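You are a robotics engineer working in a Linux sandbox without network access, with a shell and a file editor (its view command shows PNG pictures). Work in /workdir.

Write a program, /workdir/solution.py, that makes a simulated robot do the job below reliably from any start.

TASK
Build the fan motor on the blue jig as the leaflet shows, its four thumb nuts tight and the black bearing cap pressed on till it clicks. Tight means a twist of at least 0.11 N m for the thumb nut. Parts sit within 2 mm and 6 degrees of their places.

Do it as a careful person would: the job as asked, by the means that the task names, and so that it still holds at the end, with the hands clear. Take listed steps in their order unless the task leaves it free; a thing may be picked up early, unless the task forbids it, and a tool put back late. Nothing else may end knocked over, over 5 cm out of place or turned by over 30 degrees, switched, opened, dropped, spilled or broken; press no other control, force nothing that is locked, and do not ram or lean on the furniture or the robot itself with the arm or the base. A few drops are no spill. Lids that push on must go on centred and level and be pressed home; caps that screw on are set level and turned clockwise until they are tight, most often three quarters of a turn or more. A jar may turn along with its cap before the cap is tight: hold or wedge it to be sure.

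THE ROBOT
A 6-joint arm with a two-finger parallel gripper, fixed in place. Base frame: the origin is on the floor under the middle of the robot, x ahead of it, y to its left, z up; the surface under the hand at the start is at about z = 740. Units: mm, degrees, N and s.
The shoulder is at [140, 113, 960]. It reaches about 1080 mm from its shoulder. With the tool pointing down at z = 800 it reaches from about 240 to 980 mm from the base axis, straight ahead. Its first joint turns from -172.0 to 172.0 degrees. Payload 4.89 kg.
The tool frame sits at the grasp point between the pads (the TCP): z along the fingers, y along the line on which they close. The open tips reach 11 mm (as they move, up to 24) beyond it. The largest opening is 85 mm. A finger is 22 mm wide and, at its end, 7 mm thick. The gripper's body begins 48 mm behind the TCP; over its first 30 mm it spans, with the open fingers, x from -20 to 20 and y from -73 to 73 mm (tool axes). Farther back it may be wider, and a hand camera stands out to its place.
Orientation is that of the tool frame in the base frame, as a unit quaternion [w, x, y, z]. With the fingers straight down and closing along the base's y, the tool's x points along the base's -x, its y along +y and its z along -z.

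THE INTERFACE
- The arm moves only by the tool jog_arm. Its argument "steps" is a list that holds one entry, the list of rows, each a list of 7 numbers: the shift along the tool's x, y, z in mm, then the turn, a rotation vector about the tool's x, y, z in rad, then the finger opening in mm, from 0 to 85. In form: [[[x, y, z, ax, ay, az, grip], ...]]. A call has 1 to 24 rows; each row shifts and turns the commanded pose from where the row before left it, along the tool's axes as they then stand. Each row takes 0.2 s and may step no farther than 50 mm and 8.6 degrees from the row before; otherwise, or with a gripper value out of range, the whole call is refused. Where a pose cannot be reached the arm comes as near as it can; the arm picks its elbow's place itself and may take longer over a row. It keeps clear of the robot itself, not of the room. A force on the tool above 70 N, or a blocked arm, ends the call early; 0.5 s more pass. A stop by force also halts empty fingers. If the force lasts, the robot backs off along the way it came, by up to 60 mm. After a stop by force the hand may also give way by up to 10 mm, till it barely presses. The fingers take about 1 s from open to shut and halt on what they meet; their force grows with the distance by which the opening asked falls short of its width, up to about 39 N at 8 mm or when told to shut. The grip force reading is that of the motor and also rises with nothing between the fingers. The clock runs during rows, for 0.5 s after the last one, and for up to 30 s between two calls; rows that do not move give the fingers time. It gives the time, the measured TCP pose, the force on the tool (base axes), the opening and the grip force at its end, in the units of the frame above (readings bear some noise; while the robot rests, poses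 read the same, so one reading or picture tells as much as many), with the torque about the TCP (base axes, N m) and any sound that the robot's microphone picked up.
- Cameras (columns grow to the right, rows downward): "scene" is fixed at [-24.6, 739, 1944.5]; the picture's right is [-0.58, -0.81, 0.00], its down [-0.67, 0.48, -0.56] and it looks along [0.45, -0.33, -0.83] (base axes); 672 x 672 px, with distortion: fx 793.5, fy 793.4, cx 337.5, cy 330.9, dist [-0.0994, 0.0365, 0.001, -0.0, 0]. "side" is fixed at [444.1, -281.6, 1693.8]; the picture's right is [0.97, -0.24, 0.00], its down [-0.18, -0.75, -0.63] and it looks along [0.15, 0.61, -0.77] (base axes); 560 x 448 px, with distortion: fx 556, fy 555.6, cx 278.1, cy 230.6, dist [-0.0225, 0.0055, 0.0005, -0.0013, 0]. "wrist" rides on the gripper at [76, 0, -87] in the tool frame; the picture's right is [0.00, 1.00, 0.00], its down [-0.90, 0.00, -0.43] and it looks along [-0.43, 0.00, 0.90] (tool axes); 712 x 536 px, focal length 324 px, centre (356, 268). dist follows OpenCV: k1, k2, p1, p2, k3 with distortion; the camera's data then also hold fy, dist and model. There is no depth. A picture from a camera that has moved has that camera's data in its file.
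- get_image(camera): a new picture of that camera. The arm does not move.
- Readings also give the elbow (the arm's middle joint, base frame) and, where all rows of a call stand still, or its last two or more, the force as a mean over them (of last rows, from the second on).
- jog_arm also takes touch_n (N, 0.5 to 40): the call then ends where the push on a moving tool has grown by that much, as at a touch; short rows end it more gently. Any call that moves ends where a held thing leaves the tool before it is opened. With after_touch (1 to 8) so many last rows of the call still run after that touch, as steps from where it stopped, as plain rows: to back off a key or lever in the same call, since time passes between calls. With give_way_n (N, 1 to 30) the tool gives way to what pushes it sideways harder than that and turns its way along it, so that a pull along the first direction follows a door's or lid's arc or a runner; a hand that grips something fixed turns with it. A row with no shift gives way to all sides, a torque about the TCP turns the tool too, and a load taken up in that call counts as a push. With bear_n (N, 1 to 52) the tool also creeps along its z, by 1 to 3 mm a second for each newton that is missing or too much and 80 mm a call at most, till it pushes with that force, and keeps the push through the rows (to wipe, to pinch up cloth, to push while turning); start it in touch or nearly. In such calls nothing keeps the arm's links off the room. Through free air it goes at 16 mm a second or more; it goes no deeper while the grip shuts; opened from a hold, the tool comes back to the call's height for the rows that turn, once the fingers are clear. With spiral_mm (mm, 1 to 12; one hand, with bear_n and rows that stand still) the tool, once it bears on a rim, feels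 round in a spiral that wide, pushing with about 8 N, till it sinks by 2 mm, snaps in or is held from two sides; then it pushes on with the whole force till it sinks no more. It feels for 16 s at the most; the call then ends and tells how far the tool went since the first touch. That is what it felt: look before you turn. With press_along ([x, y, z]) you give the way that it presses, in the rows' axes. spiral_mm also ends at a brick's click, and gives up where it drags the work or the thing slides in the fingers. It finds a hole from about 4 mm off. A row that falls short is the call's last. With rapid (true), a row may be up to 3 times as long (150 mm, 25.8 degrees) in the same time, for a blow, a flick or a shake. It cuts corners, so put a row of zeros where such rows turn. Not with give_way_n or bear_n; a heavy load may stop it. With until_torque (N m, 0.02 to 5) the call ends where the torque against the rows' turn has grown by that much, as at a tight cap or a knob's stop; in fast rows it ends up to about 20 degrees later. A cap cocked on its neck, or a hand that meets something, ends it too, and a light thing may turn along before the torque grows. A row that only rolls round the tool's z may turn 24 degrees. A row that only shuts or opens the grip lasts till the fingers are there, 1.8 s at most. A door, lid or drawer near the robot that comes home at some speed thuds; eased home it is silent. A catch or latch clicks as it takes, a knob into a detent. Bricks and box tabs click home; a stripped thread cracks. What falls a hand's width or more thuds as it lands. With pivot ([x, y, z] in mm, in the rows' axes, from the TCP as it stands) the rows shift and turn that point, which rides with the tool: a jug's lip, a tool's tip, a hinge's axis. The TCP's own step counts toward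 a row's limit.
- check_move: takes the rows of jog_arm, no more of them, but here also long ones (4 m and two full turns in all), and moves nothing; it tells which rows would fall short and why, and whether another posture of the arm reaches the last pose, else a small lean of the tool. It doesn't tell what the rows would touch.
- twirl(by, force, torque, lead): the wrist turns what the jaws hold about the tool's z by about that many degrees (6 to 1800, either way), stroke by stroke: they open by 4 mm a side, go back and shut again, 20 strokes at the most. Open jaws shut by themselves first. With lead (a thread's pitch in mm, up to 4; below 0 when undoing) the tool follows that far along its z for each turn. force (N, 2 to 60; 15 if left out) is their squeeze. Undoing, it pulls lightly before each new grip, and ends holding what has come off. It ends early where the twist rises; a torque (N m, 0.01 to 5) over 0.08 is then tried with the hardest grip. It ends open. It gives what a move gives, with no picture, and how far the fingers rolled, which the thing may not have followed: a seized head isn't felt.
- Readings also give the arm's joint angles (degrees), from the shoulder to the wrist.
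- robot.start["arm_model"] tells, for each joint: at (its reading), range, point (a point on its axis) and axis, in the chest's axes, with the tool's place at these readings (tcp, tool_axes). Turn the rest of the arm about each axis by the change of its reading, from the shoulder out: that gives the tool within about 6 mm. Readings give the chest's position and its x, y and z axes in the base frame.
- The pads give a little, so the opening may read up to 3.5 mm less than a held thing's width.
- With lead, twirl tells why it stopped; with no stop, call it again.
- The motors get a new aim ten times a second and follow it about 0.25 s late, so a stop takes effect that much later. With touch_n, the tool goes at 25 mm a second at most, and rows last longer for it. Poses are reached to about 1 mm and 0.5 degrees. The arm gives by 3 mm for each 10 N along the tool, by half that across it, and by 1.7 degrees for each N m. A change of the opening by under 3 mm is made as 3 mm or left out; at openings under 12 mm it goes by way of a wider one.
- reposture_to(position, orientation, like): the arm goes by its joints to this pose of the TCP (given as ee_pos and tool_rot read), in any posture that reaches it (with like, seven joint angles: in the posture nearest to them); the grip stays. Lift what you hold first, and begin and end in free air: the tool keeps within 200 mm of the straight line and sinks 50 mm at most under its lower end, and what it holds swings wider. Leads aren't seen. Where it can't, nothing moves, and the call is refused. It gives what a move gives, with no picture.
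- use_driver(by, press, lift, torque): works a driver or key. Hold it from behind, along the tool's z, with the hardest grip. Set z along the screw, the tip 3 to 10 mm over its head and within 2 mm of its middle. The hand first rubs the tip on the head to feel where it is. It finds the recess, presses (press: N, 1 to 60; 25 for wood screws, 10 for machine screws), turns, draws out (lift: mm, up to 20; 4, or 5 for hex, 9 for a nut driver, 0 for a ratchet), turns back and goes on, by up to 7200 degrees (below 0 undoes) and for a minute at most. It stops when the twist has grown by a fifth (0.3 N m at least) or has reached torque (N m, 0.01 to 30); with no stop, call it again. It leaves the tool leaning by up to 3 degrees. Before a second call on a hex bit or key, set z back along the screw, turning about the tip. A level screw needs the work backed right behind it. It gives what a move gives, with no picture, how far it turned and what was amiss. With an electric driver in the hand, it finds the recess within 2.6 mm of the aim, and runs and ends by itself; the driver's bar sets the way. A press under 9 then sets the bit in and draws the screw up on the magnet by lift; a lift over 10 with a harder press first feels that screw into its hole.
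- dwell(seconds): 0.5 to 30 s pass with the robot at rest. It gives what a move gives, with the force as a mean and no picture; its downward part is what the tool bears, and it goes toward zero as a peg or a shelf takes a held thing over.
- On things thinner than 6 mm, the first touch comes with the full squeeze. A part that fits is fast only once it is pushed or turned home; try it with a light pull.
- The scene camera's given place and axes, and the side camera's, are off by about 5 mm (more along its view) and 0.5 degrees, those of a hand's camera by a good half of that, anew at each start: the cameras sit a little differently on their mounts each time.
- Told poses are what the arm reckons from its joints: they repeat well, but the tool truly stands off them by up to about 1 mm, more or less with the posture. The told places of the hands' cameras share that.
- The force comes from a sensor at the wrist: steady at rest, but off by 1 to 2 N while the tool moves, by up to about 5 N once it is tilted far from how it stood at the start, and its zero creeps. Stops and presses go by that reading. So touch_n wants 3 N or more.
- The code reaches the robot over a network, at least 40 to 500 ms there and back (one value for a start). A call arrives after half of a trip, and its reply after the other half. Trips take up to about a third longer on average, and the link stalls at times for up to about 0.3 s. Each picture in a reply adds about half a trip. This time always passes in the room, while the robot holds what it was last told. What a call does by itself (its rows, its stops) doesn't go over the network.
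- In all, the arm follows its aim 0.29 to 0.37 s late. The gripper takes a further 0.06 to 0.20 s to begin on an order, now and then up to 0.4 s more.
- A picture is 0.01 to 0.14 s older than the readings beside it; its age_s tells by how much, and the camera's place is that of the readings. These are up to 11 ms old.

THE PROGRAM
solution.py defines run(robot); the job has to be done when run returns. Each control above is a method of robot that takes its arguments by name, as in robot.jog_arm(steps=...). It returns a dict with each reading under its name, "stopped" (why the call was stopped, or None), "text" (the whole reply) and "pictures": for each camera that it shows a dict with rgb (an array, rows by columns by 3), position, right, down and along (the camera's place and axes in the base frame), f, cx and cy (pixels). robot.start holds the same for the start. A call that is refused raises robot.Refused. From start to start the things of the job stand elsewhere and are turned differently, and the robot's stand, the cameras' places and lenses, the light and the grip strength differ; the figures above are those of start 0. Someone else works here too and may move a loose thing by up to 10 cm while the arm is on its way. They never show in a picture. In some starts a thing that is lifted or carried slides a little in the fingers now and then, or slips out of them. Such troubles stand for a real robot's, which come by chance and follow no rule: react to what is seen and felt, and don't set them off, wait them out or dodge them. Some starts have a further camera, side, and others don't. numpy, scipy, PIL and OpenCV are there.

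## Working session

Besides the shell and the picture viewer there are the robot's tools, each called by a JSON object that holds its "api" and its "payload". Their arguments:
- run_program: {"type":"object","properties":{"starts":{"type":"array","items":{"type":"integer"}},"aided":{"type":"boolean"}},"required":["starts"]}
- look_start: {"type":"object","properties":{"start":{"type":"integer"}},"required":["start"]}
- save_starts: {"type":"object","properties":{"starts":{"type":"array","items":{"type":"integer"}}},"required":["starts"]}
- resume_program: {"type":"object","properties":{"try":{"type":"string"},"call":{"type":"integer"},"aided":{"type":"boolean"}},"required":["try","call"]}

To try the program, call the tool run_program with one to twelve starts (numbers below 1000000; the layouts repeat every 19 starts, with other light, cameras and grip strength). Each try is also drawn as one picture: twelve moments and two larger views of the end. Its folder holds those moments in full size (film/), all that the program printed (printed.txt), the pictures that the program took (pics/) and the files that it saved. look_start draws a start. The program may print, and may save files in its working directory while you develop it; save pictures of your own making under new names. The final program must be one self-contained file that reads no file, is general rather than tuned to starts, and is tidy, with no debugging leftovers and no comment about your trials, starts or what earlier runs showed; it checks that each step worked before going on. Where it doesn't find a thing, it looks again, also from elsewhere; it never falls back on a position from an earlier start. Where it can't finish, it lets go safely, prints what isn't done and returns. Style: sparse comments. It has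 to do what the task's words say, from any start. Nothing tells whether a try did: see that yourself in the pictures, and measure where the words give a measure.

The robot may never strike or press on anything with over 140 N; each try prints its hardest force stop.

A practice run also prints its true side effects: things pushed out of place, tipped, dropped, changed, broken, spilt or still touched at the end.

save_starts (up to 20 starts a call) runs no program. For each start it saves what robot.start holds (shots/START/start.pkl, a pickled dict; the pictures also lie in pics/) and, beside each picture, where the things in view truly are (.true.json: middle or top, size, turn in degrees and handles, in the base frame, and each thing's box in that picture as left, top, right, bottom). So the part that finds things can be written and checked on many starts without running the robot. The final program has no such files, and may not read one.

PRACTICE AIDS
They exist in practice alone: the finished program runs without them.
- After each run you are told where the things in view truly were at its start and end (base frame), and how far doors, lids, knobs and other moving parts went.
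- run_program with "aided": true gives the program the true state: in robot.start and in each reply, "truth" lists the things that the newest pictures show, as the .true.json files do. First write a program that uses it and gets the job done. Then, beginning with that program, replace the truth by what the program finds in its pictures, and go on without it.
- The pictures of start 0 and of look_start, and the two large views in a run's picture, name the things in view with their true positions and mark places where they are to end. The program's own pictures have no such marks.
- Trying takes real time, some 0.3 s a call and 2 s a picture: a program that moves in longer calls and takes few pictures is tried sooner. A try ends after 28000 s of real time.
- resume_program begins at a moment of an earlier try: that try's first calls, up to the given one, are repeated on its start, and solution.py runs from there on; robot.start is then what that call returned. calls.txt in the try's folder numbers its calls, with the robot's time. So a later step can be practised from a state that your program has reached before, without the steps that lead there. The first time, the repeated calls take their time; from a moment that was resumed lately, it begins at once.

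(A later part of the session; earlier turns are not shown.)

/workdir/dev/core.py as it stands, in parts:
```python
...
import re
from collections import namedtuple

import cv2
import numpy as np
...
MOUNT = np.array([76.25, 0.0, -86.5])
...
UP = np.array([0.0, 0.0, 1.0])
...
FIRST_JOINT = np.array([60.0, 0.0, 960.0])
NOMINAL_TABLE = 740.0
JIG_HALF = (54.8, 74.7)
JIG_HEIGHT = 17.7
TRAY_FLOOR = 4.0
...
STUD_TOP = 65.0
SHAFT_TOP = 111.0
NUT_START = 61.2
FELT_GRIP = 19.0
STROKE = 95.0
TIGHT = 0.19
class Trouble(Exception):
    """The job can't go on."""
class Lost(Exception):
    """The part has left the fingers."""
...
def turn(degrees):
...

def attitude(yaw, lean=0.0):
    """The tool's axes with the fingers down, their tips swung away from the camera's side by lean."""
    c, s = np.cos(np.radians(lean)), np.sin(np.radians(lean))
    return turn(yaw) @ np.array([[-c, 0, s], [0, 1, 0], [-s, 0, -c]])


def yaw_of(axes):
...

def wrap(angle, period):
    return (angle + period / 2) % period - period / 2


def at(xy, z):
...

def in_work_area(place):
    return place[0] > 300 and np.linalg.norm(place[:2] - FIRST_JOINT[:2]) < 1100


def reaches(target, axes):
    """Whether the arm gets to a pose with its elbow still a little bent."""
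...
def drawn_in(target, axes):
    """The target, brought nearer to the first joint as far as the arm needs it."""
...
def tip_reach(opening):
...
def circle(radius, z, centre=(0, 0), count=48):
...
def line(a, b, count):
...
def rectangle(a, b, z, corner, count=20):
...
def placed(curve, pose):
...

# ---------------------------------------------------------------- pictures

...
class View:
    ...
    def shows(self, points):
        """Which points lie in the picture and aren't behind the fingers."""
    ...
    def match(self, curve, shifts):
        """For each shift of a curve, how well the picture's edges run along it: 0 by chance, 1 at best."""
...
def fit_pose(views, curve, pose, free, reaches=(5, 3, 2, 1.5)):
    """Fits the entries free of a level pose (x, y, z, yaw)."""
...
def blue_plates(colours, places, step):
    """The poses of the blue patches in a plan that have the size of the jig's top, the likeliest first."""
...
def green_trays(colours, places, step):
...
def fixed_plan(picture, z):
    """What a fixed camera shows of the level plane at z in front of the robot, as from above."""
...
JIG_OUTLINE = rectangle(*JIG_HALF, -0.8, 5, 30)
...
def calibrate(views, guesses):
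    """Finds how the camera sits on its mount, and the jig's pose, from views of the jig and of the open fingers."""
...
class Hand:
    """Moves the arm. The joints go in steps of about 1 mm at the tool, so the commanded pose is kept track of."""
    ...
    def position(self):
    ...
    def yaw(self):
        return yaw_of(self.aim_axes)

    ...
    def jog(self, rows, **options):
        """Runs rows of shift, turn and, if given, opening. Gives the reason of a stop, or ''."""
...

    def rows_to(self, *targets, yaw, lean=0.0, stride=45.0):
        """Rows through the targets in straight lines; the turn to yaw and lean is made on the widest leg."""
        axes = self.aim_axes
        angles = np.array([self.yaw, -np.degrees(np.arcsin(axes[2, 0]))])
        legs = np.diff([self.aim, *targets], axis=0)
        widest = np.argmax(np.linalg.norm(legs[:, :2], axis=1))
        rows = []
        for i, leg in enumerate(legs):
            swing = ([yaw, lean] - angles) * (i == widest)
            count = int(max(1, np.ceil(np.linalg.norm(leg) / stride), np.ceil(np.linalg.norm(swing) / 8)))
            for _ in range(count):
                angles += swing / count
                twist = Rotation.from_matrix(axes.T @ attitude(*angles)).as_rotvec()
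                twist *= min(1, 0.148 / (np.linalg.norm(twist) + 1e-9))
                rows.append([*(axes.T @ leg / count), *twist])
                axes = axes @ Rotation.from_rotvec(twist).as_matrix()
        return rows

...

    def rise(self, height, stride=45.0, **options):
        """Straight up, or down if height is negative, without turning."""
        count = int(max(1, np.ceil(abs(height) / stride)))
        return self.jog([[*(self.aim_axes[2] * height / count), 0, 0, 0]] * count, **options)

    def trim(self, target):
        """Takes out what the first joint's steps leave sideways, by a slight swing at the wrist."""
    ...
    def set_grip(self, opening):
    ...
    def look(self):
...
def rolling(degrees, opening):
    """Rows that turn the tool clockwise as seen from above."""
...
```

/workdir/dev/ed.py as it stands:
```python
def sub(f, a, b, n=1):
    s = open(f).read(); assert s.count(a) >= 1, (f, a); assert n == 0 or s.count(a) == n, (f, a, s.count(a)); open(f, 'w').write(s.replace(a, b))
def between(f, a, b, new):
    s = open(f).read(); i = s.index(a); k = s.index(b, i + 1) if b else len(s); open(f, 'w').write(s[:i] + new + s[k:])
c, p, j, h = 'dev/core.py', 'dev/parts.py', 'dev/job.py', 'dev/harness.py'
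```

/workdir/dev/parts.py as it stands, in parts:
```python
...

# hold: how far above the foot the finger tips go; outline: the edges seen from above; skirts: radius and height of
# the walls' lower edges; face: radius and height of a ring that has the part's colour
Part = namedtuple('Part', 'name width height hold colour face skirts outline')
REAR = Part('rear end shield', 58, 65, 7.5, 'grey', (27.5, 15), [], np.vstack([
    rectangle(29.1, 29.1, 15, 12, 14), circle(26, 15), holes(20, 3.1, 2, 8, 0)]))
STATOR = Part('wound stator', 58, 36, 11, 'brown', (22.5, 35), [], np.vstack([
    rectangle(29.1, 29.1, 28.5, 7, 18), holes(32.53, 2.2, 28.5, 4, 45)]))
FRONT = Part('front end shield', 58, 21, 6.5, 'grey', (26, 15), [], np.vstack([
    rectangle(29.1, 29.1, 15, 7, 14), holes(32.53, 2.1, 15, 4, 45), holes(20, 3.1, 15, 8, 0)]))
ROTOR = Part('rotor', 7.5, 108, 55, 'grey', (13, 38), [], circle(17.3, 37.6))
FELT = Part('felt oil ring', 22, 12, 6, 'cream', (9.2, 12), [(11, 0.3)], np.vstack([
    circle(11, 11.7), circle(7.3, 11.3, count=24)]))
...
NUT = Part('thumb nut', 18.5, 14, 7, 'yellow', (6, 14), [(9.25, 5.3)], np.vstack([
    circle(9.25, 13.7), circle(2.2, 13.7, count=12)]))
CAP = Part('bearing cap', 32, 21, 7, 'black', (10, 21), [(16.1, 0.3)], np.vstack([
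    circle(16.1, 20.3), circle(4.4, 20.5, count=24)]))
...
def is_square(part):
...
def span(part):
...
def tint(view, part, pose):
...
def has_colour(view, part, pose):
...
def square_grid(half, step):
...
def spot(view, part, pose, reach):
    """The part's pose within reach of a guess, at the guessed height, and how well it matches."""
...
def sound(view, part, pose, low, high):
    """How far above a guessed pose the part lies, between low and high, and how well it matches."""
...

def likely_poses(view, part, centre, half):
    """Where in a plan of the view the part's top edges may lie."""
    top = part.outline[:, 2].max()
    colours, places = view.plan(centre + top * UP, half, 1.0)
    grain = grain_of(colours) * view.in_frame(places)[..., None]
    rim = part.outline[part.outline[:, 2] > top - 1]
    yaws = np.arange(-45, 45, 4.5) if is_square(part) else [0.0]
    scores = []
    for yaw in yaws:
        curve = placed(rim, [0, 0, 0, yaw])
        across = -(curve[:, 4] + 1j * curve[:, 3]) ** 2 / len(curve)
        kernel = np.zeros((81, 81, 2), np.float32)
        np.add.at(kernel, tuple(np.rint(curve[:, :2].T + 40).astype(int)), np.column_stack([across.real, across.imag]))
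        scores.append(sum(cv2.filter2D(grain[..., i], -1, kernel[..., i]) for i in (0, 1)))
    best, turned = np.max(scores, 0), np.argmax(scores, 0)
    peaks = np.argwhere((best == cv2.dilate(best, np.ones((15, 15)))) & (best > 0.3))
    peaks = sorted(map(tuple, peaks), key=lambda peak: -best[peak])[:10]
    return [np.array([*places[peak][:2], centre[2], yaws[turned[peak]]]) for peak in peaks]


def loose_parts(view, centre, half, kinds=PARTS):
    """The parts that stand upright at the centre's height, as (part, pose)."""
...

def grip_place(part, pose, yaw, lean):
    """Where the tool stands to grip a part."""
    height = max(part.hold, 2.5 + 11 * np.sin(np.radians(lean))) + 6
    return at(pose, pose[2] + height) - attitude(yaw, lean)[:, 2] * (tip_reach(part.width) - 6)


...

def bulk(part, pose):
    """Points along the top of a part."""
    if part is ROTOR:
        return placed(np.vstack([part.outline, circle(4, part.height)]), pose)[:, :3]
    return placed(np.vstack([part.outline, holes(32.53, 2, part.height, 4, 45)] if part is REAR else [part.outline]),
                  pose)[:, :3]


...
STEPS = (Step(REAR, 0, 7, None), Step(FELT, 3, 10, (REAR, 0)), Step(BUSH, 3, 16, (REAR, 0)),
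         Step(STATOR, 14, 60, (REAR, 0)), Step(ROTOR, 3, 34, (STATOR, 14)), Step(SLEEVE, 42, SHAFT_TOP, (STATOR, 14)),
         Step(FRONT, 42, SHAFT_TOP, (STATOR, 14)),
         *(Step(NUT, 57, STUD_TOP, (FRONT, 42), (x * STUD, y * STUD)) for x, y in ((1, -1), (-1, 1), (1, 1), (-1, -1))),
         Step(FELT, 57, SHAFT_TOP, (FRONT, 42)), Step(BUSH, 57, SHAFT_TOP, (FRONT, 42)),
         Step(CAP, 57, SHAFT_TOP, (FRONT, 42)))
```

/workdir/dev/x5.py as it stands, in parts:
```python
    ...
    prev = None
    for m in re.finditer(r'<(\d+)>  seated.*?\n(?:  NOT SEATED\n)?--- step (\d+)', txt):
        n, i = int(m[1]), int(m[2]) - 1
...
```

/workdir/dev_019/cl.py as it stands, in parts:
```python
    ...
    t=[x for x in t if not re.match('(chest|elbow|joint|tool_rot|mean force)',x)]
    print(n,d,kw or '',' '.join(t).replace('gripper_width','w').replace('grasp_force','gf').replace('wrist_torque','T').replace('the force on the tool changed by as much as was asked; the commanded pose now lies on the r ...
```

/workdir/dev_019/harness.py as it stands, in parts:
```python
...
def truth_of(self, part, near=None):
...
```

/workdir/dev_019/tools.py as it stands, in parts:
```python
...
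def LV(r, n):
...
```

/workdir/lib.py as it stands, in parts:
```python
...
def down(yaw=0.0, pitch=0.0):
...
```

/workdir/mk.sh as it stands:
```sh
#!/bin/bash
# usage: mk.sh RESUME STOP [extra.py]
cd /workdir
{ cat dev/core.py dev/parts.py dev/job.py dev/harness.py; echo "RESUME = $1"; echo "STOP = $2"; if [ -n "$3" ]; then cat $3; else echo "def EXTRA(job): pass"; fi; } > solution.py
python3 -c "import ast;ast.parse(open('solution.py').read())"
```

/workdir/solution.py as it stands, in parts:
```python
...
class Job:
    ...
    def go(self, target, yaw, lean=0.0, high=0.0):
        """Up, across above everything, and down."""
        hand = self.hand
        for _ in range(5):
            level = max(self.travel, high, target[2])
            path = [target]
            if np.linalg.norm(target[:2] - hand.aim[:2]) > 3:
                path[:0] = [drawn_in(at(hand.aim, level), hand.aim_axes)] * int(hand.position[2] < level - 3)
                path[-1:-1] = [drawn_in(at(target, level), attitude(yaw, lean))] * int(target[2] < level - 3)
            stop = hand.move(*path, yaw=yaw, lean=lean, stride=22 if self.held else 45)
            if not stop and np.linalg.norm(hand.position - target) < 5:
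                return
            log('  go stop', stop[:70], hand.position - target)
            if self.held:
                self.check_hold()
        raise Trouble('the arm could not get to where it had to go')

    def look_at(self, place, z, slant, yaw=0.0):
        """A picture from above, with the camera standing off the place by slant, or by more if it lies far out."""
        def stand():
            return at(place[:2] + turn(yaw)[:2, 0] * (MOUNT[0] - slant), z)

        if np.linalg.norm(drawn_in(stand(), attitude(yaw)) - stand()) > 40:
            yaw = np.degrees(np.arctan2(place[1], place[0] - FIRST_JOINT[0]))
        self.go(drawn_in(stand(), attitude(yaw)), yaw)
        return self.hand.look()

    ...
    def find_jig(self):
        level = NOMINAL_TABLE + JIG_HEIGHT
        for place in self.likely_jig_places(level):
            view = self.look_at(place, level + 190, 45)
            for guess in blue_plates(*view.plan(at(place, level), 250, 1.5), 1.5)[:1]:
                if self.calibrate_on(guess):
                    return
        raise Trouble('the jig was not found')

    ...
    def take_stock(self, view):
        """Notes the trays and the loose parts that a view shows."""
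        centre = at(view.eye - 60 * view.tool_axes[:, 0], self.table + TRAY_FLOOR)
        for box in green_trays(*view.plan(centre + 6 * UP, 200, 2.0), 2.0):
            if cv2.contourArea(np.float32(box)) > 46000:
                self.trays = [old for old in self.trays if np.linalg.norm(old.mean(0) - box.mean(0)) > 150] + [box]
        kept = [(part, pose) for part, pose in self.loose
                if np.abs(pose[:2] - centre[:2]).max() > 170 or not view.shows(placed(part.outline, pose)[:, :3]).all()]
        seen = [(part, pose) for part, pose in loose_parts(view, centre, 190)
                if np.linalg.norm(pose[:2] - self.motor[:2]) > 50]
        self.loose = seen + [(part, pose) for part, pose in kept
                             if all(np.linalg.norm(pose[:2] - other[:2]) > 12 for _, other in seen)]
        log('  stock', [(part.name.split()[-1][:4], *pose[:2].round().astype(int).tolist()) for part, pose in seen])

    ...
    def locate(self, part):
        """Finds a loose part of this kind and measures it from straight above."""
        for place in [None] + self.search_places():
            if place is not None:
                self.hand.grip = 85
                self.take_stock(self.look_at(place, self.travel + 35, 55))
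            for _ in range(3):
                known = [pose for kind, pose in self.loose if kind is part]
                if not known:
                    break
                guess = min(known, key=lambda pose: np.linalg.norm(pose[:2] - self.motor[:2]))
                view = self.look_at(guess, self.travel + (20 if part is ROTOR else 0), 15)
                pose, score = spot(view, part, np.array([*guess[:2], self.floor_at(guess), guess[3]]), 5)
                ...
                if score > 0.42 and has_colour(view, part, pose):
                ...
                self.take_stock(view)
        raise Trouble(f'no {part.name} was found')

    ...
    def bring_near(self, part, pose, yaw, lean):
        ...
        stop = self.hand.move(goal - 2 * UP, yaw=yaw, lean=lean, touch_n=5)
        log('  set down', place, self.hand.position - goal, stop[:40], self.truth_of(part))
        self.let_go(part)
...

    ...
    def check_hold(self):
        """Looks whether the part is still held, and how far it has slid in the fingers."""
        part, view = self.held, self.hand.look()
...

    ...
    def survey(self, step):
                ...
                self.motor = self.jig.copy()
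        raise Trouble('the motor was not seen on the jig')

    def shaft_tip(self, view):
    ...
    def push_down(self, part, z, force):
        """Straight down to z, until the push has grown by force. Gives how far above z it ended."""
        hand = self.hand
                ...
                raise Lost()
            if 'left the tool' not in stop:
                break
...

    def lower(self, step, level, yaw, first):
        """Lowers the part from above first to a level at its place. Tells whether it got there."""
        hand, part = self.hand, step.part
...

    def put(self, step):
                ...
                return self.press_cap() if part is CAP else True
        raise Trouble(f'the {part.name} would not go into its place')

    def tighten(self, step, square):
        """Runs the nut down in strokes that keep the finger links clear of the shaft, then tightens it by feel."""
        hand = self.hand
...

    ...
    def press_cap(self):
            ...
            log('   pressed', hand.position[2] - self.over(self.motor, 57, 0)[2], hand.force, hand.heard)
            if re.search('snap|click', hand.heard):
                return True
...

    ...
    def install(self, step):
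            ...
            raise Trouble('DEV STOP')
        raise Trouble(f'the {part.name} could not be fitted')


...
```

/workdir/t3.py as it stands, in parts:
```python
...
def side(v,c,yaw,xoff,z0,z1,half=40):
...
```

View /workdir/m.png

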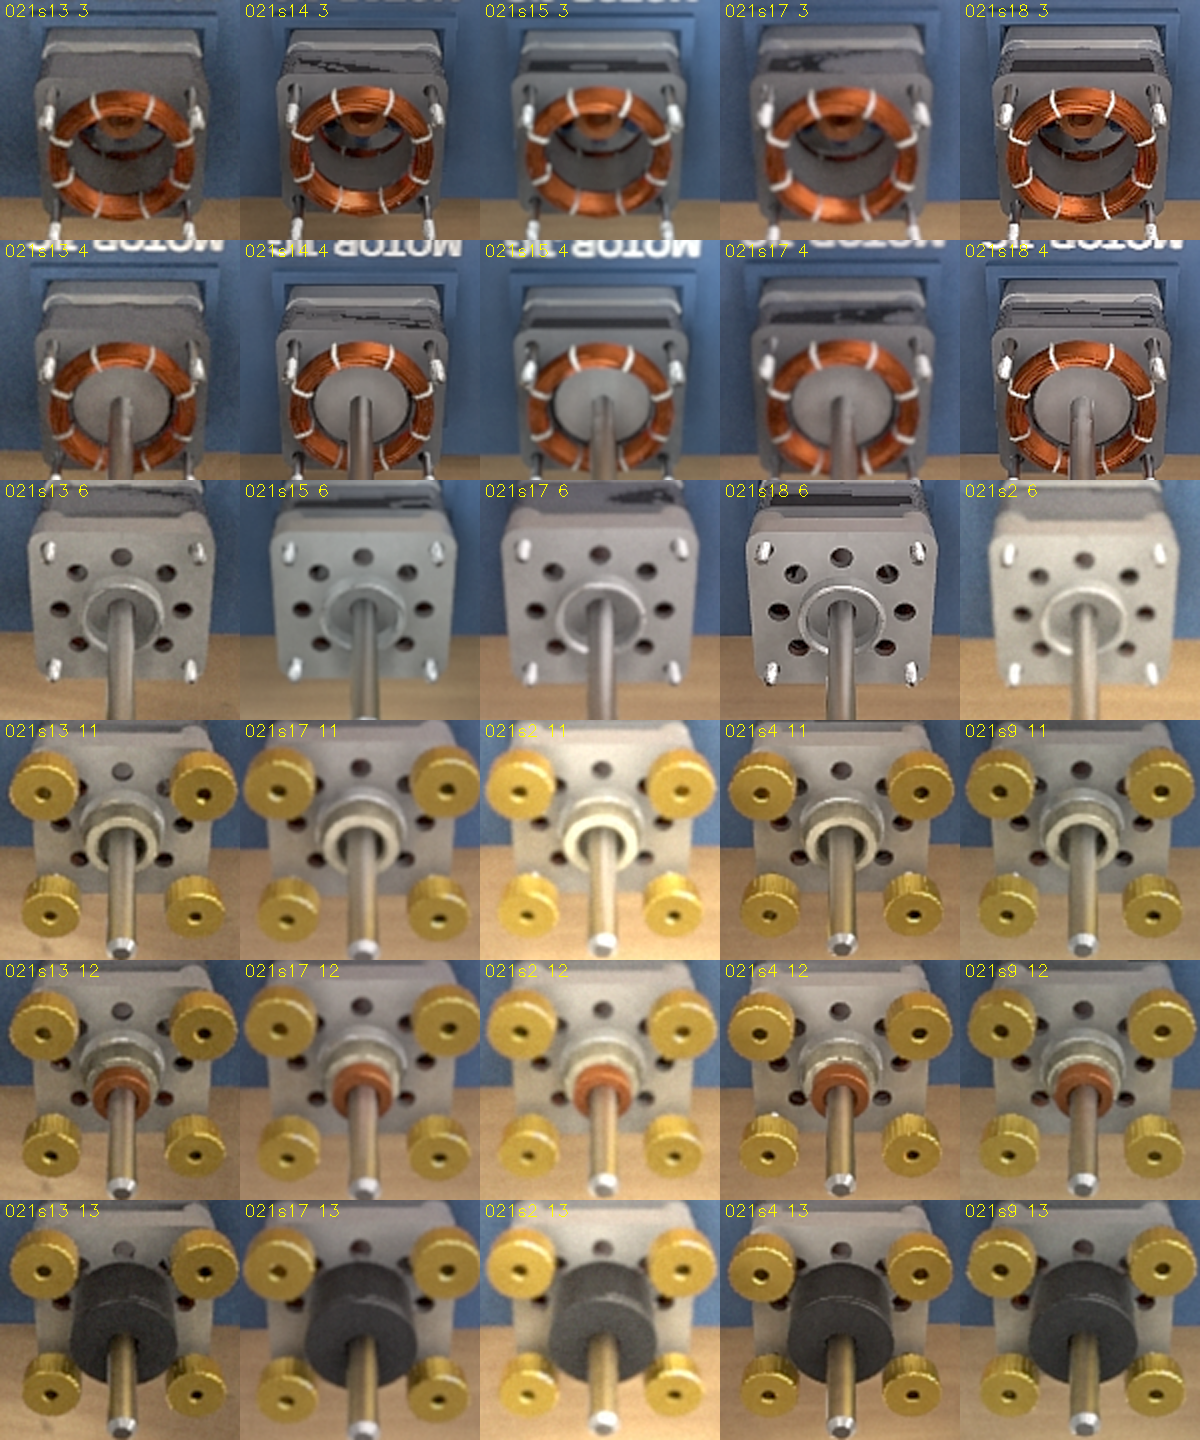

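```bash
cd /workdir; cp -r dev dev_021; cat > dev/e1.py <<'E'
exec(open('dev/ed.py').read())
between(c, 'def attitude(', 'def wrap(', '''def attitude(yaw, lean=0.0, roll=0.0):
    """The tool's axes with the fingers down, their tips swung away from the camera's side by lean."""
    return Rotation.from_euler('ZXY', [yaw, roll, -lean], degrees=True).as_matrix() * [-1, 1, -1]


def angles_of(axes):
    yaw, roll, pitch = Rotation.from_matrix(axes * [-1, 1, -1]).as_euler('ZXY', degrees=True)
    return np.array([yaw, -pitch, roll])


''')
sub(c, 'return yaw_of(self.aim_axes)', 'return angles_of(self.aim_axes)[0]')
between(c, '    def rows_to(', '    def rise(', '''    def rows_to(self, *targets, axes, stride=45.0):
        """Rows through the targets in straight lines; the turn to the new axes is made on the widest leg."""
        now = self.aim_axes
        angles = angles_of(now)
        legs = np.diff([self.aim, *targets], axis=0)
        widest = np.argmax(np.linalg.norm(legs[:, :2], axis=1))
        rows = []
        for i, leg in enumerate(legs):
            swing = (angles_of(axes) - angles) * (i == widest)
            count = int(max(1, np.ceil(np.linalg.norm(leg) / stride), np.ceil(np.linalg.norm(swing) / 8)))
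            for _ in range(count):
                angles += swing / count
                twist = Rotation.from_matrix(now.T @ attitude(*angles)).as_rotvec()
                twist *= min(1, 0.148 / (np.linalg.norm(twist) + 1e-9))
                rows.append([*(now.T @ leg / count), *twist])
                now = now @ Rotation.from_rotvec(twist).as_matrix()
        return rows

    def move(self, *targets, axes, stride=45.0, **options):
        return self.jog(self.rows_to(*targets, axes=axes, stride=stride), **options)

''')
sub(p, "58, 36, 11, 'brown'", "58, 36, 4, 'brown'")
sub(p, "58, 21, 6.5, 'grey'", "58, 21, 4.5, 'grey'")
between(p, 'def grip_place(', 'def bulk(', '''def grip_place(part, pose, axes):
    """Where the tool stands to grip an upright part."""
    height = max(part.hold, 2.5 + 11 * abs(axes[2, 0])) + 6
    return at(pose, pose[2] + height) - axes[:, 2] * (tip_reach(part.width) - 6)


def clearance(place, axes, opening, obstacles, load=()):
    """The room between the hand at a pose and the tops of the obstacles."""
    x, y, z = ((obstacles - place) @ axes).T
    gap = opening / 2
    room = np.inf
    # Boxes: the middle along the tool's x, half the length and width, and the bottom above the finger tips.
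    for middle, half_x, half_y, bottom in ((0, 11, gap + 7, -3), (0, 11, gap + 13, 8), (0, 15, gap + 35, 36),
                                           (0, 22, 75, 62), (76, 35, 30, 85), *load):
        distance = np.maximum(np.abs(x - middle) - half_x, np.abs(y) - half_y)
        room = min(room, distance[tip_reach(opening) - z > bottom].min(initial=np.inf))
    return room


def best_grasp(part, pose, obstacles):
    """The axes and opening with which the hand reaches an upright part and has most room."""
    grasps = []
    for yaw in wrap(pose[3], 90) + np.array([0, -90, 90]) if is_square(part) else np.arange(-90, 91, 7.5):
        for lean in range(0, 46, 3):
            axes = attitude(yaw, lean)
            place = grip_place(part, pose, axes)
            if abs(yaw) <= 100 and reaches(place + 60 * UP, axes):
                for margin in (7, 5, 3.5, 2.5):
                    room = min(clearance(place, axes, part.width + 2 * margin, obstacles), margin - 1)
                    grasps.append((room - abs(yaw) / 200 - lean / 10, yaw, lean, margin))
                break
    if not grasps:
        raise Trouble(f'the {part.name} lies out of reach')
    _, yaw, lean, margin = max(grasps)
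    return attitude(yaw, lean), part.width + 2 * margin


def headroom(part):
    """How far a carried part keeps above things; the rotor can slide farthest in the fingers."""
    return 30 if part is ROTOR else 12


''')
E
python3 dev/e1.py
cat > dev/job.py <<'E'


# ---------------------------------------------------------------- the job

class Job:
    def __init__(self, robot):
        self.robot = robot
        self.hand = Hand(robot)
        self.travel = self.hand.position[2]
        self.jig = self.motor = self.shaft = None
        self.done = 0
        self.sights = []
        self.trays = []
        self.loose = []
        self.fixtures = []
        self.held = None
        self.offset, self.held_axes = np.zeros(3), np.eye(3)

    # ---- getting about

    @property
    def table(self):
        return self.jig[2] - JIG_HEIGHT

    @property
    def motor_top(self):
        fitted = [step.part for step in STEPS[:self.done]]
        return SHAFT_TOP if any(part is ROTOR for part in fitted) else STUD_TOP if fitted else 7.0

    def go(self, target, axes, level=None):
        """Up to a level, across, and down."""
        hand = self.hand
        level = max(level or self.travel, target[2])
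        for _ in range(5):
            path = [target]
            if np.linalg.norm(target[:2] - hand.aim[:2]) > 3:
                path[:0] = [drawn_in(at(hand.aim, level), hand.aim_axes)] * int(hand.position[2] < level - 3)
                path[-1:-1] = [drawn_in(at(target, level), axes)] * int(target[2] < level - 3)
            stop = hand.move(*path, axes=axes, stride=28 if self.held else 45)
            if not stop and np.linalg.norm(hand.position - target) < 5:
                return
            log('  go stop', stop[:70], hand.position - target)
            if self.held:
                self.check_hold()
            if 'force' in stop:
                level += 25
        raise Trouble('the arm could not get to where it had to go')

    def look_at(self, place, z, slant, yaw=0.0):
        """A picture from above, with the camera standing off the place by slant, or by more if it lies far out."""
        def stand():
            return at(place[:2] + turn(yaw)[:2, 0] * (MOUNT[0] - slant), z)

        if np.linalg.norm(drawn_in(stand(), attitude(yaw)) - stand()) > 40:
            yaw = np.degrees(np.arctan2(place[1], place[0] - FIRST_JOINT[0]))
        self.go(drawn_in(stand(), attitude(yaw)), attitude(yaw))
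        return self.check_hold() if self.held else self.hand.look()

    # ---- the jig

    def find_jig(self):
        level = NOMINAL_TABLE + JIG_HEIGHT
        for place in self.likely_jig_places(level):
            view = self.look_at(place, level + 190, 45)
            for guess in blue_plates(*view.plan(at(place, level), 250, 1.5), 1.5)[:1]:
                if self.calibrate_on(guess):
                    return
        raise Trouble('the jig was not found')

    def likely_jig_places(self, level):
        for fresh in (False, True, True):
            for camera in ('scene', 'side'):
                if camera in self.robot.start['pictures']:
                    source = self.robot.get_image(camera=camera) if fresh else self.robot.start
                    plan = fixed_plan(source['pictures'][camera], level)
                    self.sights += [box.mean(0) for box in green_trays(*plan) if in_work_area(box.mean(0))]
                    yield from [pose[:2] for pose in blue_plates(*plan) if in_work_area(pose)][:1]
        yield from (np.array([650.0, y]) for y in (0, 250, 500, -250))

    def calibrate_on(self, guess):
        hand = self.hand
        views, guesses, shifts = [], [], []
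        for yaw, height, eye in ((0, 190, (-45, 0)), (-100, 80, (20, 45)), (0, 70, (-40, 55)), (0, 70, (-40, -55)),
                                 (100, 80, (20, -45))):
            place = guess[:2] + turn(guess[3])[:2, :2] @ eye + turn(yaw)[:2, 0] * MOUNT[0]
            hand.jog(hand.rows_to(at(place, guess[2] + height), axes=attitude(yaw)) + [[0] * 6] * 3)
            views.append(hand.look())
            guess = (blue_plates(*views[-1].plan(guess, 150, 1.0), 1.0) + [guess])[0]
            guesses.append(guess)
            shifts.append(views[-1].tool + hand.shift - hand.position)
        mount, jig, share = calibrate(views, guesses)
        log('jig', jig, 'mount', mount[:3], np.degrees(mount[3:]), 'share', share, 'shift', np.mean(shifts, 0))
        if share < 0.6 or abs(jig[2] - guess[2]) > 20:
            return False
        hand.mount, hand.shift = mount, np.mean(shifts, 0)
        self.jig = jig - [*hand.shift, 0]
        self.motor = self.jig.copy()
        self.travel = self.jig[2] + 145
        return True

    def jig_stands(self, view):
        """Whether the jig still stands where it stood."""
        pose, share = fit_pose([view], JIG_OUTLINE, self.jig, [0, 1, 3], (3, 2))
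        log('  jig', pose - self.jig, share)
        return share > 0.35

    def survey(self, step):
        """Looks straight down on the motor and measures where it stands."""
        for attempt in range(5):
            z = max(self.travel, self.jig[2] + self.motor_top + 16 + self.offset[2] * bool(self.held))
            view = self.look_at(self.motor, z + 25 * (attempt // 2), 4 + 30 * (attempt // 2), self.motor[3])
            jig, share = fit_pose([view], JIG_OUTLINE, self.jig, [0, 1, 3], (3, 2))
            pose, score = jig, share
            if step.base:
                base, level = step.base
                pose, score = spot(view, base, at_level(self.motor, level), 3)
            log('  motor', pose - self.jig, score, 'jig', jig - self.jig, share)
            if score > 0.35 and share > 0.35:
                self.jig = jig
                self.motor[[0, 1, 3]] = pose[[0, 1, 3]]
                self.shaft = shaft_tip(view, self.motor)[0] if step.entry == SHAFT_TOP else None
                return view
            for jig in blue_plates(*view.plan(self.jig, 200, 1.0), 1.0)[:1]:
                self.jig = fit_pose([view], JIG_OUTLINE, jig, [0, 1, 3], (8, 5, 3, 2))[0]
                self.motor = self.jig.copy()
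        raise Trouble('the motor was not seen on the jig')

    # ---- finding a part

    def floor_at(self, place):
        if (np.abs((place[:2] - self.jig[:2]) @ turn(self.jig[3])[:2, :2]) < JIG_HALF).all():
            return self.jig[2]
        on_tray = any(cv2.pointPolygonTest(np.float32(box), tuple(map(float, place[:2])), False) > 0
                      for box in self.trays)
        return self.table + TRAY_FLOOR * on_tray

    def take_stock(self, view):
        """Notes the trays and the loose parts that a view shows."""
        centre = at(view.eye - 60 * view.tool_axes[:, 0], self.table + TRAY_FLOOR)
        for box in green_trays(*view.plan(centre + 6 * UP, 200, 2.0), 2.0):
            if cv2.contourArea(np.float32(box)) > 46000:
                self.trays = [old for old in self.trays if np.linalg.norm(old.mean(0) - box.mean(0)) > 150] + [box]
        kept = [(part, pose) for part, pose in self.loose
                if np.abs(pose[:2] - centre[:2]).max() > 170 or not view.shows(placed(part.outline, pose)[:, :3]).all()]
        seen = [(part, pose) for part, pose in loose_parts(view, centre, 190)
                if np.linalg.norm(pose[:2] - self.motor[:2]) > 45]
        self.loose = seen + [(part, pose) for part, pose in kept
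                             if all(np.linalg.norm(pose[:2] - other[:2]) > 12 for _, other in seen)]
        log('  stock', [(part.name.split()[-1][:4], *pose[:2].round().astype(int).tolist()) for part, pose in seen])

    def search_places(self):
        around = [self.jig[:2] + [x, y] for y in (0, -200, 200, -400, 400) for x in (-20, -170)]
        places = []
        for place in [box.mean(0) for box in self.trays] + self.sights + around:
            if in_work_area(place) and all(np.linalg.norm(place - other) > 70 for other in places):
                places.append(place)
        return places

    def locate(self, part):
        """Finds a loose part of this kind and measures it from straight above."""
        self.hand.grip = 85
        for place in [None] + self.search_places():
            if place is not None:
                self.take_stock(self.look_at(place, self.travel + 35, 55))
            for _ in range(3):
                known = [pose for kind, pose in self.loose if kind is part]
                if not known:
                    break
                guess = min(known, key=lambda pose: np.linalg.norm(pose[:2] - self.motor[:2]))
                view = self.look_at(guess, self.travel + (20 if part is ROTOR else 0), 15)
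                pose, score = spot(view, part, np.array([*guess[:2], self.floor_at(guess), guess[3]]), 5)
                log(part.name, 'above', pose, score, self.truth_of(part, pose))
                self.loose = [item for item in self.loose if item[1] is not guess]
                if score > 0.42 and has_colour(view, part, pose):
                    return pose
                self.take_stock(view)
        raise Trouble(f'no {part.name} was found')

    def obstacles(self):
        """Points along the tops of the things on the table."""
        rims = [line(at(box[i], self.table + 12), at(box[i - 1], self.table + 12), 80)[:, :3]
                for box in self.trays for i in range(4)]
        jig = placed(JIG_OUTLINE, self.jig)[:, :3]
        motor = np.vstack([rectangle(35, 35, min(self.motor_top, 78), 0), circle(4, self.motor_top, count=4)])
        return np.vstack([jig, placed(motor, self.motor)[:, :3], *rims, *self.fixtures,
                          *(bulk(*item) for item in self.loose)])

    # ---- holding a part

    def pick(self, part, pose, axes, opening):
        """Grips an upright part. Tells whether it is held."""
        hand = self.hand
        hand.grip = opening
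        target = grip_place(part, pose, axes)
        self.go(target + UP * (12 if part is ROTOR else part.height + 6 - part.hold + 14 * abs(axes[2, 0])), axes)
        stop = hand.move(target, axes=axes, touch_n=6)
        seen, score = spot(hand.look(), part, pose, 3)
        log('  down', angles_of(axes), opening, seen - pose, score, stop[:40])
        if stop or score < 0.25:
            return False
        hand.set_grip(FELT_GRIP if part is FELT else 0)
        view = hand.look()
        between = view.tool + view.tool_axes[:, 2] * (tip_reach(part.width) - 6)
        yaw = angles_of(view.tool_axes)[0]
        seen, score = spot(view, part, np.array([*between[:2], pose[2], yaw]), 2)
        log('  gripped', hand.opening, hand.reading['grasp_force'], view.tool_axes.T @ (seen[:3] - view.tool), score)
        if not self.grips(part) or score < 0.25:
            hand.set_grip(opening)
            return False
        self.held = part
        self.offset = view.tool_axes.T @ (seen[:3] - view.tool)
        self.held_axes = view.tool_axes.T @ turn(seen[3])
        if part is ROTOR:
            self.fixtures.append(placed(circle(17, 18), pose)[:, :3])
        return True

    def grips(self, part):
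        return part is FELT or -3.5 < self.hand.opening - part.width < 2.5

    def check_hold(self):
        """Looks whether the part is still held, and how far it has slid in the fingers."""
        part, view = self.held, self.hand.look()
        axes = view.tool_axes @ self.held_axes
        pose = np.array([*(view.tool + view.tool_axes @ self.offset), np.degrees(np.arctan2(axes[1, 0], axes[0, 0]))])
        rise, score = sound(view, part, pose, -min(part.height, 50), 8)
        log('  in hand', rise, score, self.hand.opening, self.hand.reading['grasp_force'], self.truth_of(part))
        if not self.grips(part) or part is FELT and not (score > 0.2 and has_colour(view, part, at_level(pose, rise))):
            raise Lost()
        if abs(rise) > 1.3 and score > 0.25:
            self.offset = self.offset + rise * view.tool_axes[2]
        return view

    def holding(self, foot, yaw):
        """The tool's place and axes with the held part upright on foot."""
        axes = turn(yaw) @ self.held_axes.T
        return foot - axes @ self.offset, axes

    def carry(self, xy):
        """Takes the held part across, no higher than the things on the way ask for."""
        hand, part = self.hand, self.held
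        axes, obstacles = hand.aim_axes, self.obstacles()
        foot = axes @ self.offset
        load = [(0, span(part), span(part), tip_reach(part.width) - self.offset[2] - headroom(part))]
        way = np.linspace(hand.aim, at(xy, 0) - foot, 16)
        level = self.table + 35 - foot[2]
        while any(clearance(at(place, level), axes, part.width, obstacles, load) < 10 for place in way):
            level += 4
        log('  carry at', level + foot[2] - self.table)
        self.go(at(way[-1], level), axes, level)
        return self.check_hold()

    def free_place(self):
        """The nearest pose on a tray with room for the held part and the hand, where the upright hand can take it."""
        hand, part, obstacles = self.hand, self.held, self.obstacles()
        yaw, foot = hand.yaw, hand.aim_axes @ self.offset
        places = []
        for shift in square_grid(240, 12):
            xy = (hand.aim + foot + shift)[:2]
            pose = np.array([*xy, self.floor_at(xy), yaw])
            if reaches(at(xy, self.travel), attitude(0)) and np.linalg.norm(xy - self.motor[:2]) > 130:
                room = np.abs((obstacles - pose[:3]) @ turn(yaw))[:, :2].max(1).min() - part.width / 2
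                room = min(room, clearance(pose[:3] - foot, hand.aim_axes, part.width + 10, obstacles), 14)
                places.append((room + 10 * (pose[2] > self.table) - np.linalg.norm(shift) / 50, *pose))
        return np.array(max(places)[1:])

    def set_aside(self):
        """Sets the held part down on a free place."""
        hand, part, place = self.hand, self.held, self.free_place()
        self.carry(place)
        goal = place[:3] - hand.aim_axes @ self.offset
        stop = hand.move(goal - 2 * UP, axes=hand.aim_axes, touch_n=5)
        log('  set down', place, hand.position - goal, stop[:40], self.truth_of(part))
        self.let_go()
        self.loose.append((part, place))

    def let_go(self):
        hand = self.hand
        hand.set_grip(max(self.held.width + 6, hand.opening))
        self.held = None
        hand.rise(max(self.travel - hand.aim[2], 0), stride=30)

    def fetch(self, part):
        """Brings a part to the jig's side. Tells whether it is held there, upright and by enough of its flank."""
        pose = self.locate(part)
        axes, opening = best_grasp(part, pose, self.obstacles())
        if not self.pick(part, pose, axes, opening):
            self.take_stock(self.look_at(pose, self.travel + 35, 55))
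            return False
        if abs(axes[2, 0]) < 0.01:
            first, away = self.offset[2], pose[:2] - self.motor[:2]
            self.carry(self.motor[:2] + away * min(1, 125 / np.linalg.norm(away)))
            if part not in (REAR, FRONT) or self.offset[2] - first < 3:
                return True
        self.set_aside()
        return False

    # ---- fitting a part

    def place_of(self, step):
        return self.motor[:2] + turn(self.motor[3])[:2, :2] @ step.place

    def over(self, xy, level, yaw):
        return self.holding(at(xy, self.jig[2] + level), yaw)

    def push_down(self, z, force):
        """Straight down to z, until the push has grown by force. Gives how far above z it ended."""
        hand = self.hand
        for _ in range(3):
            stop = hand.rise(z - 1 - 0.3 * force - hand.aim[2], touch_n=force)
            if not self.grips(self.held):
                raise Lost()
            if 'left the tool' not in stop:
                break
        return hand.position[2] - z

    def lower(self, step, level, yaw, first):
        """Lowers the part from above first to a level at its place. Tells whether it got there."""
        hand, part = self.hand, step.part
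        above, axes = self.over(first, self.motor_top + headroom(part), yaw)
        self.go(above, axes, above[2])
        if not self.jig_stands(self.check_hold()):
            return False
        start, goal = self.over(first, step.entry + 7, yaw)[0], self.over(self.place_of(step), level, yaw)[0]
        hand.move(start, axes=axes, stride=28)
        hand.trim(start)
        log('  start', hand.position - start)
        slack = 3.0 if part is CAP else 2.0
        short = self.push_down(goal[2], 5)
        log('  lowered', hand.position - goal, hand.force)
        # Feeling about on the shaft's tip would tip the motor, and the felt would slide in the fingers.
        if part is not FELT and slack < short < STUD_TOP + 4 - level:
            short = self.push_down(goal[2], 10)
            log('  pushed', hand.position - goal, hand.force)
            if short > slack:
                hand.jog([[0] * 6] * 3, bear_n=6, spiral_mm=2)
                log('  spiral', hand.position - goal, hand.force, (hand.reading['stopped'] or '')[:30])
        self.check_hold()
        return hand.position[2] - self.over(first, level, yaw)[0][2] < slack + 0.5

    def put(self, step):
        """Sets the held part in its place and fastens it. Tells whether that worked."""
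        hand, part = self.hand, step.part
        for attempt in range(8):
            if attempt:
                hand.rise(max(self.over(self.motor, self.motor_top + 12, 0)[0][2] - hand.aim[2], 0), stride=28)
                self.survey(step)
            first = self.shaft if step.entry == SHAFT_TOP else self.place_of(step)
            first = first + turn(130 * attempt)[:2, 0] * 0.8 * (attempt > 1)
            hand.heard = ''
            if part is NUT:
                square = self.motor[3] + 45 * np.sign(np.prod(step.place))
                if self.lower(step, NUT_START, square + STROKE / 2, first):
                    return self.tighten(step, square)
            elif self.lower(step, step.seat, self.motor[3], first):
                return self.press_cap() if part is CAP else True
        raise Trouble(f'the {part.name} would not go into its place')

    def tighten(self, step, square):
        """Runs the nut down in strokes that keep the finger links clear of the shaft, then tightens it by feel."""
        hand = self.hand
        station = at(self.place_of(step), self.jig[2] + 65 + tip_reach(NUT.width))
        hand.jog(rolling(STROKE, 0))
        for _ in range(20):
            hand.set_grip(25)
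            hand.move(station, axes=attitude(hand.yaw))
            for _ in range(14):
                back = rolling(hand.yaw - square - STROKE / 2, 25)
                stop = hand.jog(back + rolling(STROKE, 0) + (rolling(-STROKE, 25) + rolling(STROKE, 0)) * 2,
                                until_torque=0.1)
                log('   strokes', hand.position - station, hand.yaw - square, hand.opening, stop[:50])
                if stop or not self.grips(NUT):
                    break
            if 'torque' in stop and self.twist_tight(square):
                return True
            if not stop:
                return False
        return False

    def twist_tight(self, square):
        hand = self.hand
        for _ in range(30):
            if hand.yaw < square - STROKE / 2 + 5 or not self.grips(NUT):
                hand.set_grip(25)
                hand.jog(rolling(hand.yaw - square - STROKE / 2, 25) + [[0] * 7])
            twist = hand.reading['wrist_torque'][2]
            hand.jog(rolling(np.clip((TIGHT + 0.03 - twist) * 100, 4, 12), 0))
            log('   twist', hand.yaw - square, hand.reading['wrist_torque'][2], hand.opening, hand.heard)
            if hand.reading['wrist_torque'][2] >= TIGHT:
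                return True
        return False

    def press_cap(self):
        hand = self.hand
        for force in (18, 30, 40):
            hand.rise(-14, stride=2, touch_n=force)
            log('   pressed', hand.position[2] - self.over(self.motor, 57, 0)[0][2], hand.force, hand.heard)
            if re.search('snap|click', hand.heard):
                return True
        return False

    def is_seated(self, step):
        """Looks at the part's place from a slant, where a part that stands too high shows."""
        self.hand.grip = 85
        goal = np.array([*self.place_of(step), self.jig[2] + step.seat, self.motor[3]])
        for slant, yaw in ((125, 0), (80, 40), (80, -40)):
            view = self.look_at(goal, self.travel, slant, self.motor[3] + yaw)
            pose, score = spot(view, step.part, goal, 2)
            if step.part is ROTOR:
                score = min(score, shaft_tip(view, self.motor)[1])
            log('  seated', pose - goal, score, np.array(tint(view, step.part, pose)), self.truth_of(step.part, goal))
            if score > 0.28 and np.linalg.norm(pose[:2] - goal[:2]) < 4 and has_colour(view, step.part, pose):
                return True
        return False

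    def install(self, step):
        part = step.part
        for _ in range(10):
            self.survey(step)
            try:
                if not self.fetch(part):
                    continue
                fastened = self.put(step)
            except Lost:
                log('  LOST', self.hand.position, self.hand.heard, self.truth_of(part))
                fastened = part not in (NUT, CAP)
            place = self.hand.position
            self.let_go()
            if np.linalg.norm(place[:2] - self.motor[:2]) < 45 and self.is_seated(step):
                if fastened:
                    return
                raise Trouble(f'the {part.name} could not be fastened')
            log('  NOT SEATED')
            self.hand.grip = 85
            self.take_stock(self.look_at(place, self.travel + 35, 55))
        raise Trouble(f'the {part.name} could not be fitted')
E
cat > dev/e2.py <<'E'
exec(open('dev/ed.py').read())
sub(c, 'def in_work_area(', '''def at_level(pose, rise):
    return pose + [0, 0, rise, 0]


def in_work_area(''')
sub(p, 'def likely_poses(', '''def shaft_tip(view, motor):
    """Where the tip of the fitted rotor's shaft stands, and how well it matches."""
    shifts = square_grid(2, 0.25)
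    tip = placed(np.vstack([circle(3.75, SHAFT_TOP - 1.3), circle(2.5, SHAFT_TOP, count=16)]), motor)
    scores = view.match(tip, shifts) - 0.06 * np.linalg.norm(shifts, axis=1)
    log('  shaft', shifts[scores.argmax()], scores.max())
    return motor[:2] + shifts[scores.argmax(), :2], scores.max()


def likely_poses(''')
sub(p, "Part = namedtuple('Part', 'name width height hold colour face skirts outline')", '''@dataclass(eq=False)
class Part:
    name: str
    width: float
    height: float
    hold: float  # how far above the foot the finger tips go
    colour: str
    face: tuple  # radius and height of a ring that has the part's colour
    skirts: list  # radius and height of the walls' lower edges
    outline: np.ndarray  # the edges seen from above

''')
between(p, '# hold: how far', '@dataclass', '')
sub(c, 'from collections import namedtuple\n', 'from collections import namedtuple\nfrom dataclasses import dataclass\n')
E
python3 dev/e2.py
cat > dev/quick.py <<'E'
def EXTRA(job): pass
def quick(self, step, square):
    self.hand.jog(rolling(STROKE, 0))
    return True
Job.tighten = quick
E
cat > dev/x6.py <<'E'
exec(open('dev/tools.py').read())
log = lambda *a: None
for d in sorted(glob.glob('runs/021_start*')):
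    r = '021s' + d.split('start')[1]
    txt = open(d + '/log.txt').read()
    out = []
    for m in re.finditer(r'<(\d+)>  seated.*?\n(?:  NOT SEATED\n)?--- step (\d+)', txt):
        n, i = int(m[1]), int(m[2]) - 1
        if i not in (3, 4): continue
        class U(pickle.Unpickler):
            def persistent_load(self, n): return n
        js = U(open(f'{d}/state{i+1}.pkl', 'rb')).load()[1]
        v = LV(r, n)
        out.append(round(float(shaft_tip(v, js['motor'])[1]), 2))
        if i == 3:
            goal = at_level(js['motor'], 14)
            for rad, z in ((25.5, 33), (25, 34.5), (24.5, 35.5), (19.5, 35), (19, 34), (20, 35.5)):
                sc = v.match(placed(circle(rad, z), spot(v, STATOR, goal, 2)[0]), square_grid(.5, .5)).max()
                out.append((rad, z, round(float(sc), 2)))
    print(r, out)
E
python3 dev/x6.py
```

```text
021s13 [-0.05, (25.5, 33, 0.45), (25, 34.5, 0.41), (24.5, 35.5, 0.53), (19.5, 35, 0.32), (19, 34, 0.2), (20, 35.5, 0.21), 0.7]
021s14 [0.04, (25.5, 33, 0.44), (25, 34.5, 0.46), (24.5, 35.5, 0.6), (19.5, 35, 0.28), (19, 34, 0.22), (20, 35.5, 0.27), 0.66]
021s15 [-0.02, (25.5, 33, 0.52), (25, 34.5, 0.45), (24.5, 35.5, 0.51), (19.5, 35, 0.15), (19, 34, 0.15), (20, 35.5, 0.06), 0.55]
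021s16 []
021s17 [0.01, (25.5, 33, 0.5), (25, 34.5, 0.46), (24.5, 35.5, 0.48), (19.5, 35, 0.31), (19, 34, 0.18), (20, 35.5, 0.26), 0.75]
021s18 [-0.0, (25.5, 33, 0.56), (25, 34.5, 0.43), (24.5, 35.5, 0.6), (19.5, 35, 0.3), (19, 34, 0.22), (20, 35.5, 0.31), 0.71]
021s2 [0.02, (25.5, 33, 0.49), (25, 34.5, 0.47), (24.5, 35.5, 0.47), (19.5, 35, 0.27), (19, 34, 0.2), (20, 35.5, 0.22), 0.69]
021s3 [0.01, (25.5, 33, 0.52), (25, 34.5, 0.57), (24.5, 35.5, 0.54), (19.5, 35, 0.43), (19, 34, 0.33), (20, 35.5, 0.35), 0.71]
021s4 [0.03, (25.5, 33, 0.41), (25, 34.5, 0.48), (24.5, 35.5, 0.48), (19.5, 35, 0.3), (19, 34, 0.22), (20, 35.5, 0.27), 0.71]
021s6 [0.04, (25.5, 33, 0.48), (25, 34.5, 0.56), (24.5, 35.5, 0.56), (19.5, 35, 0.55), (19, 34, 0.29), (20, 35.5, 0.31), 0.75]
021s8 [0.03, (25.5, 33, 0.52), (25, 34.5, 0.43), (24.5, 35.5, 0.52), (19.5, 35, 0.29), (19, 34, 0.16), (20, 35.5, 0.16), 0.64]
021s9 [0.05, (25.5, 33, 0.51), (25, 34.5, 0.47), (24.5, 35.5, 0.55), (19.5, 35, 0.19), (19, 34, 0.12), (20, 35.5, 0.15), 0.6]
```

```bash
cd /workdir; ./mk.sh None 99 dev/quick.py; python3 -c "
import importlib.util,sys
spec=importlib.util.spec_from_file_location('s','solution.py'); m=importlib.util.module_from_spec(spec); spec.loader.exec_module(m)
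print(m.attitude(30,20), m.angles_of(m.attitude(130,-60,10)))"; rm -f log.txt
```

```text
[[-0.81 -0.5   0.3 ]
 [-0.47  0.87  0.17]
 [-0.34  0.   -0.94]] [130. -60.  10.]
```

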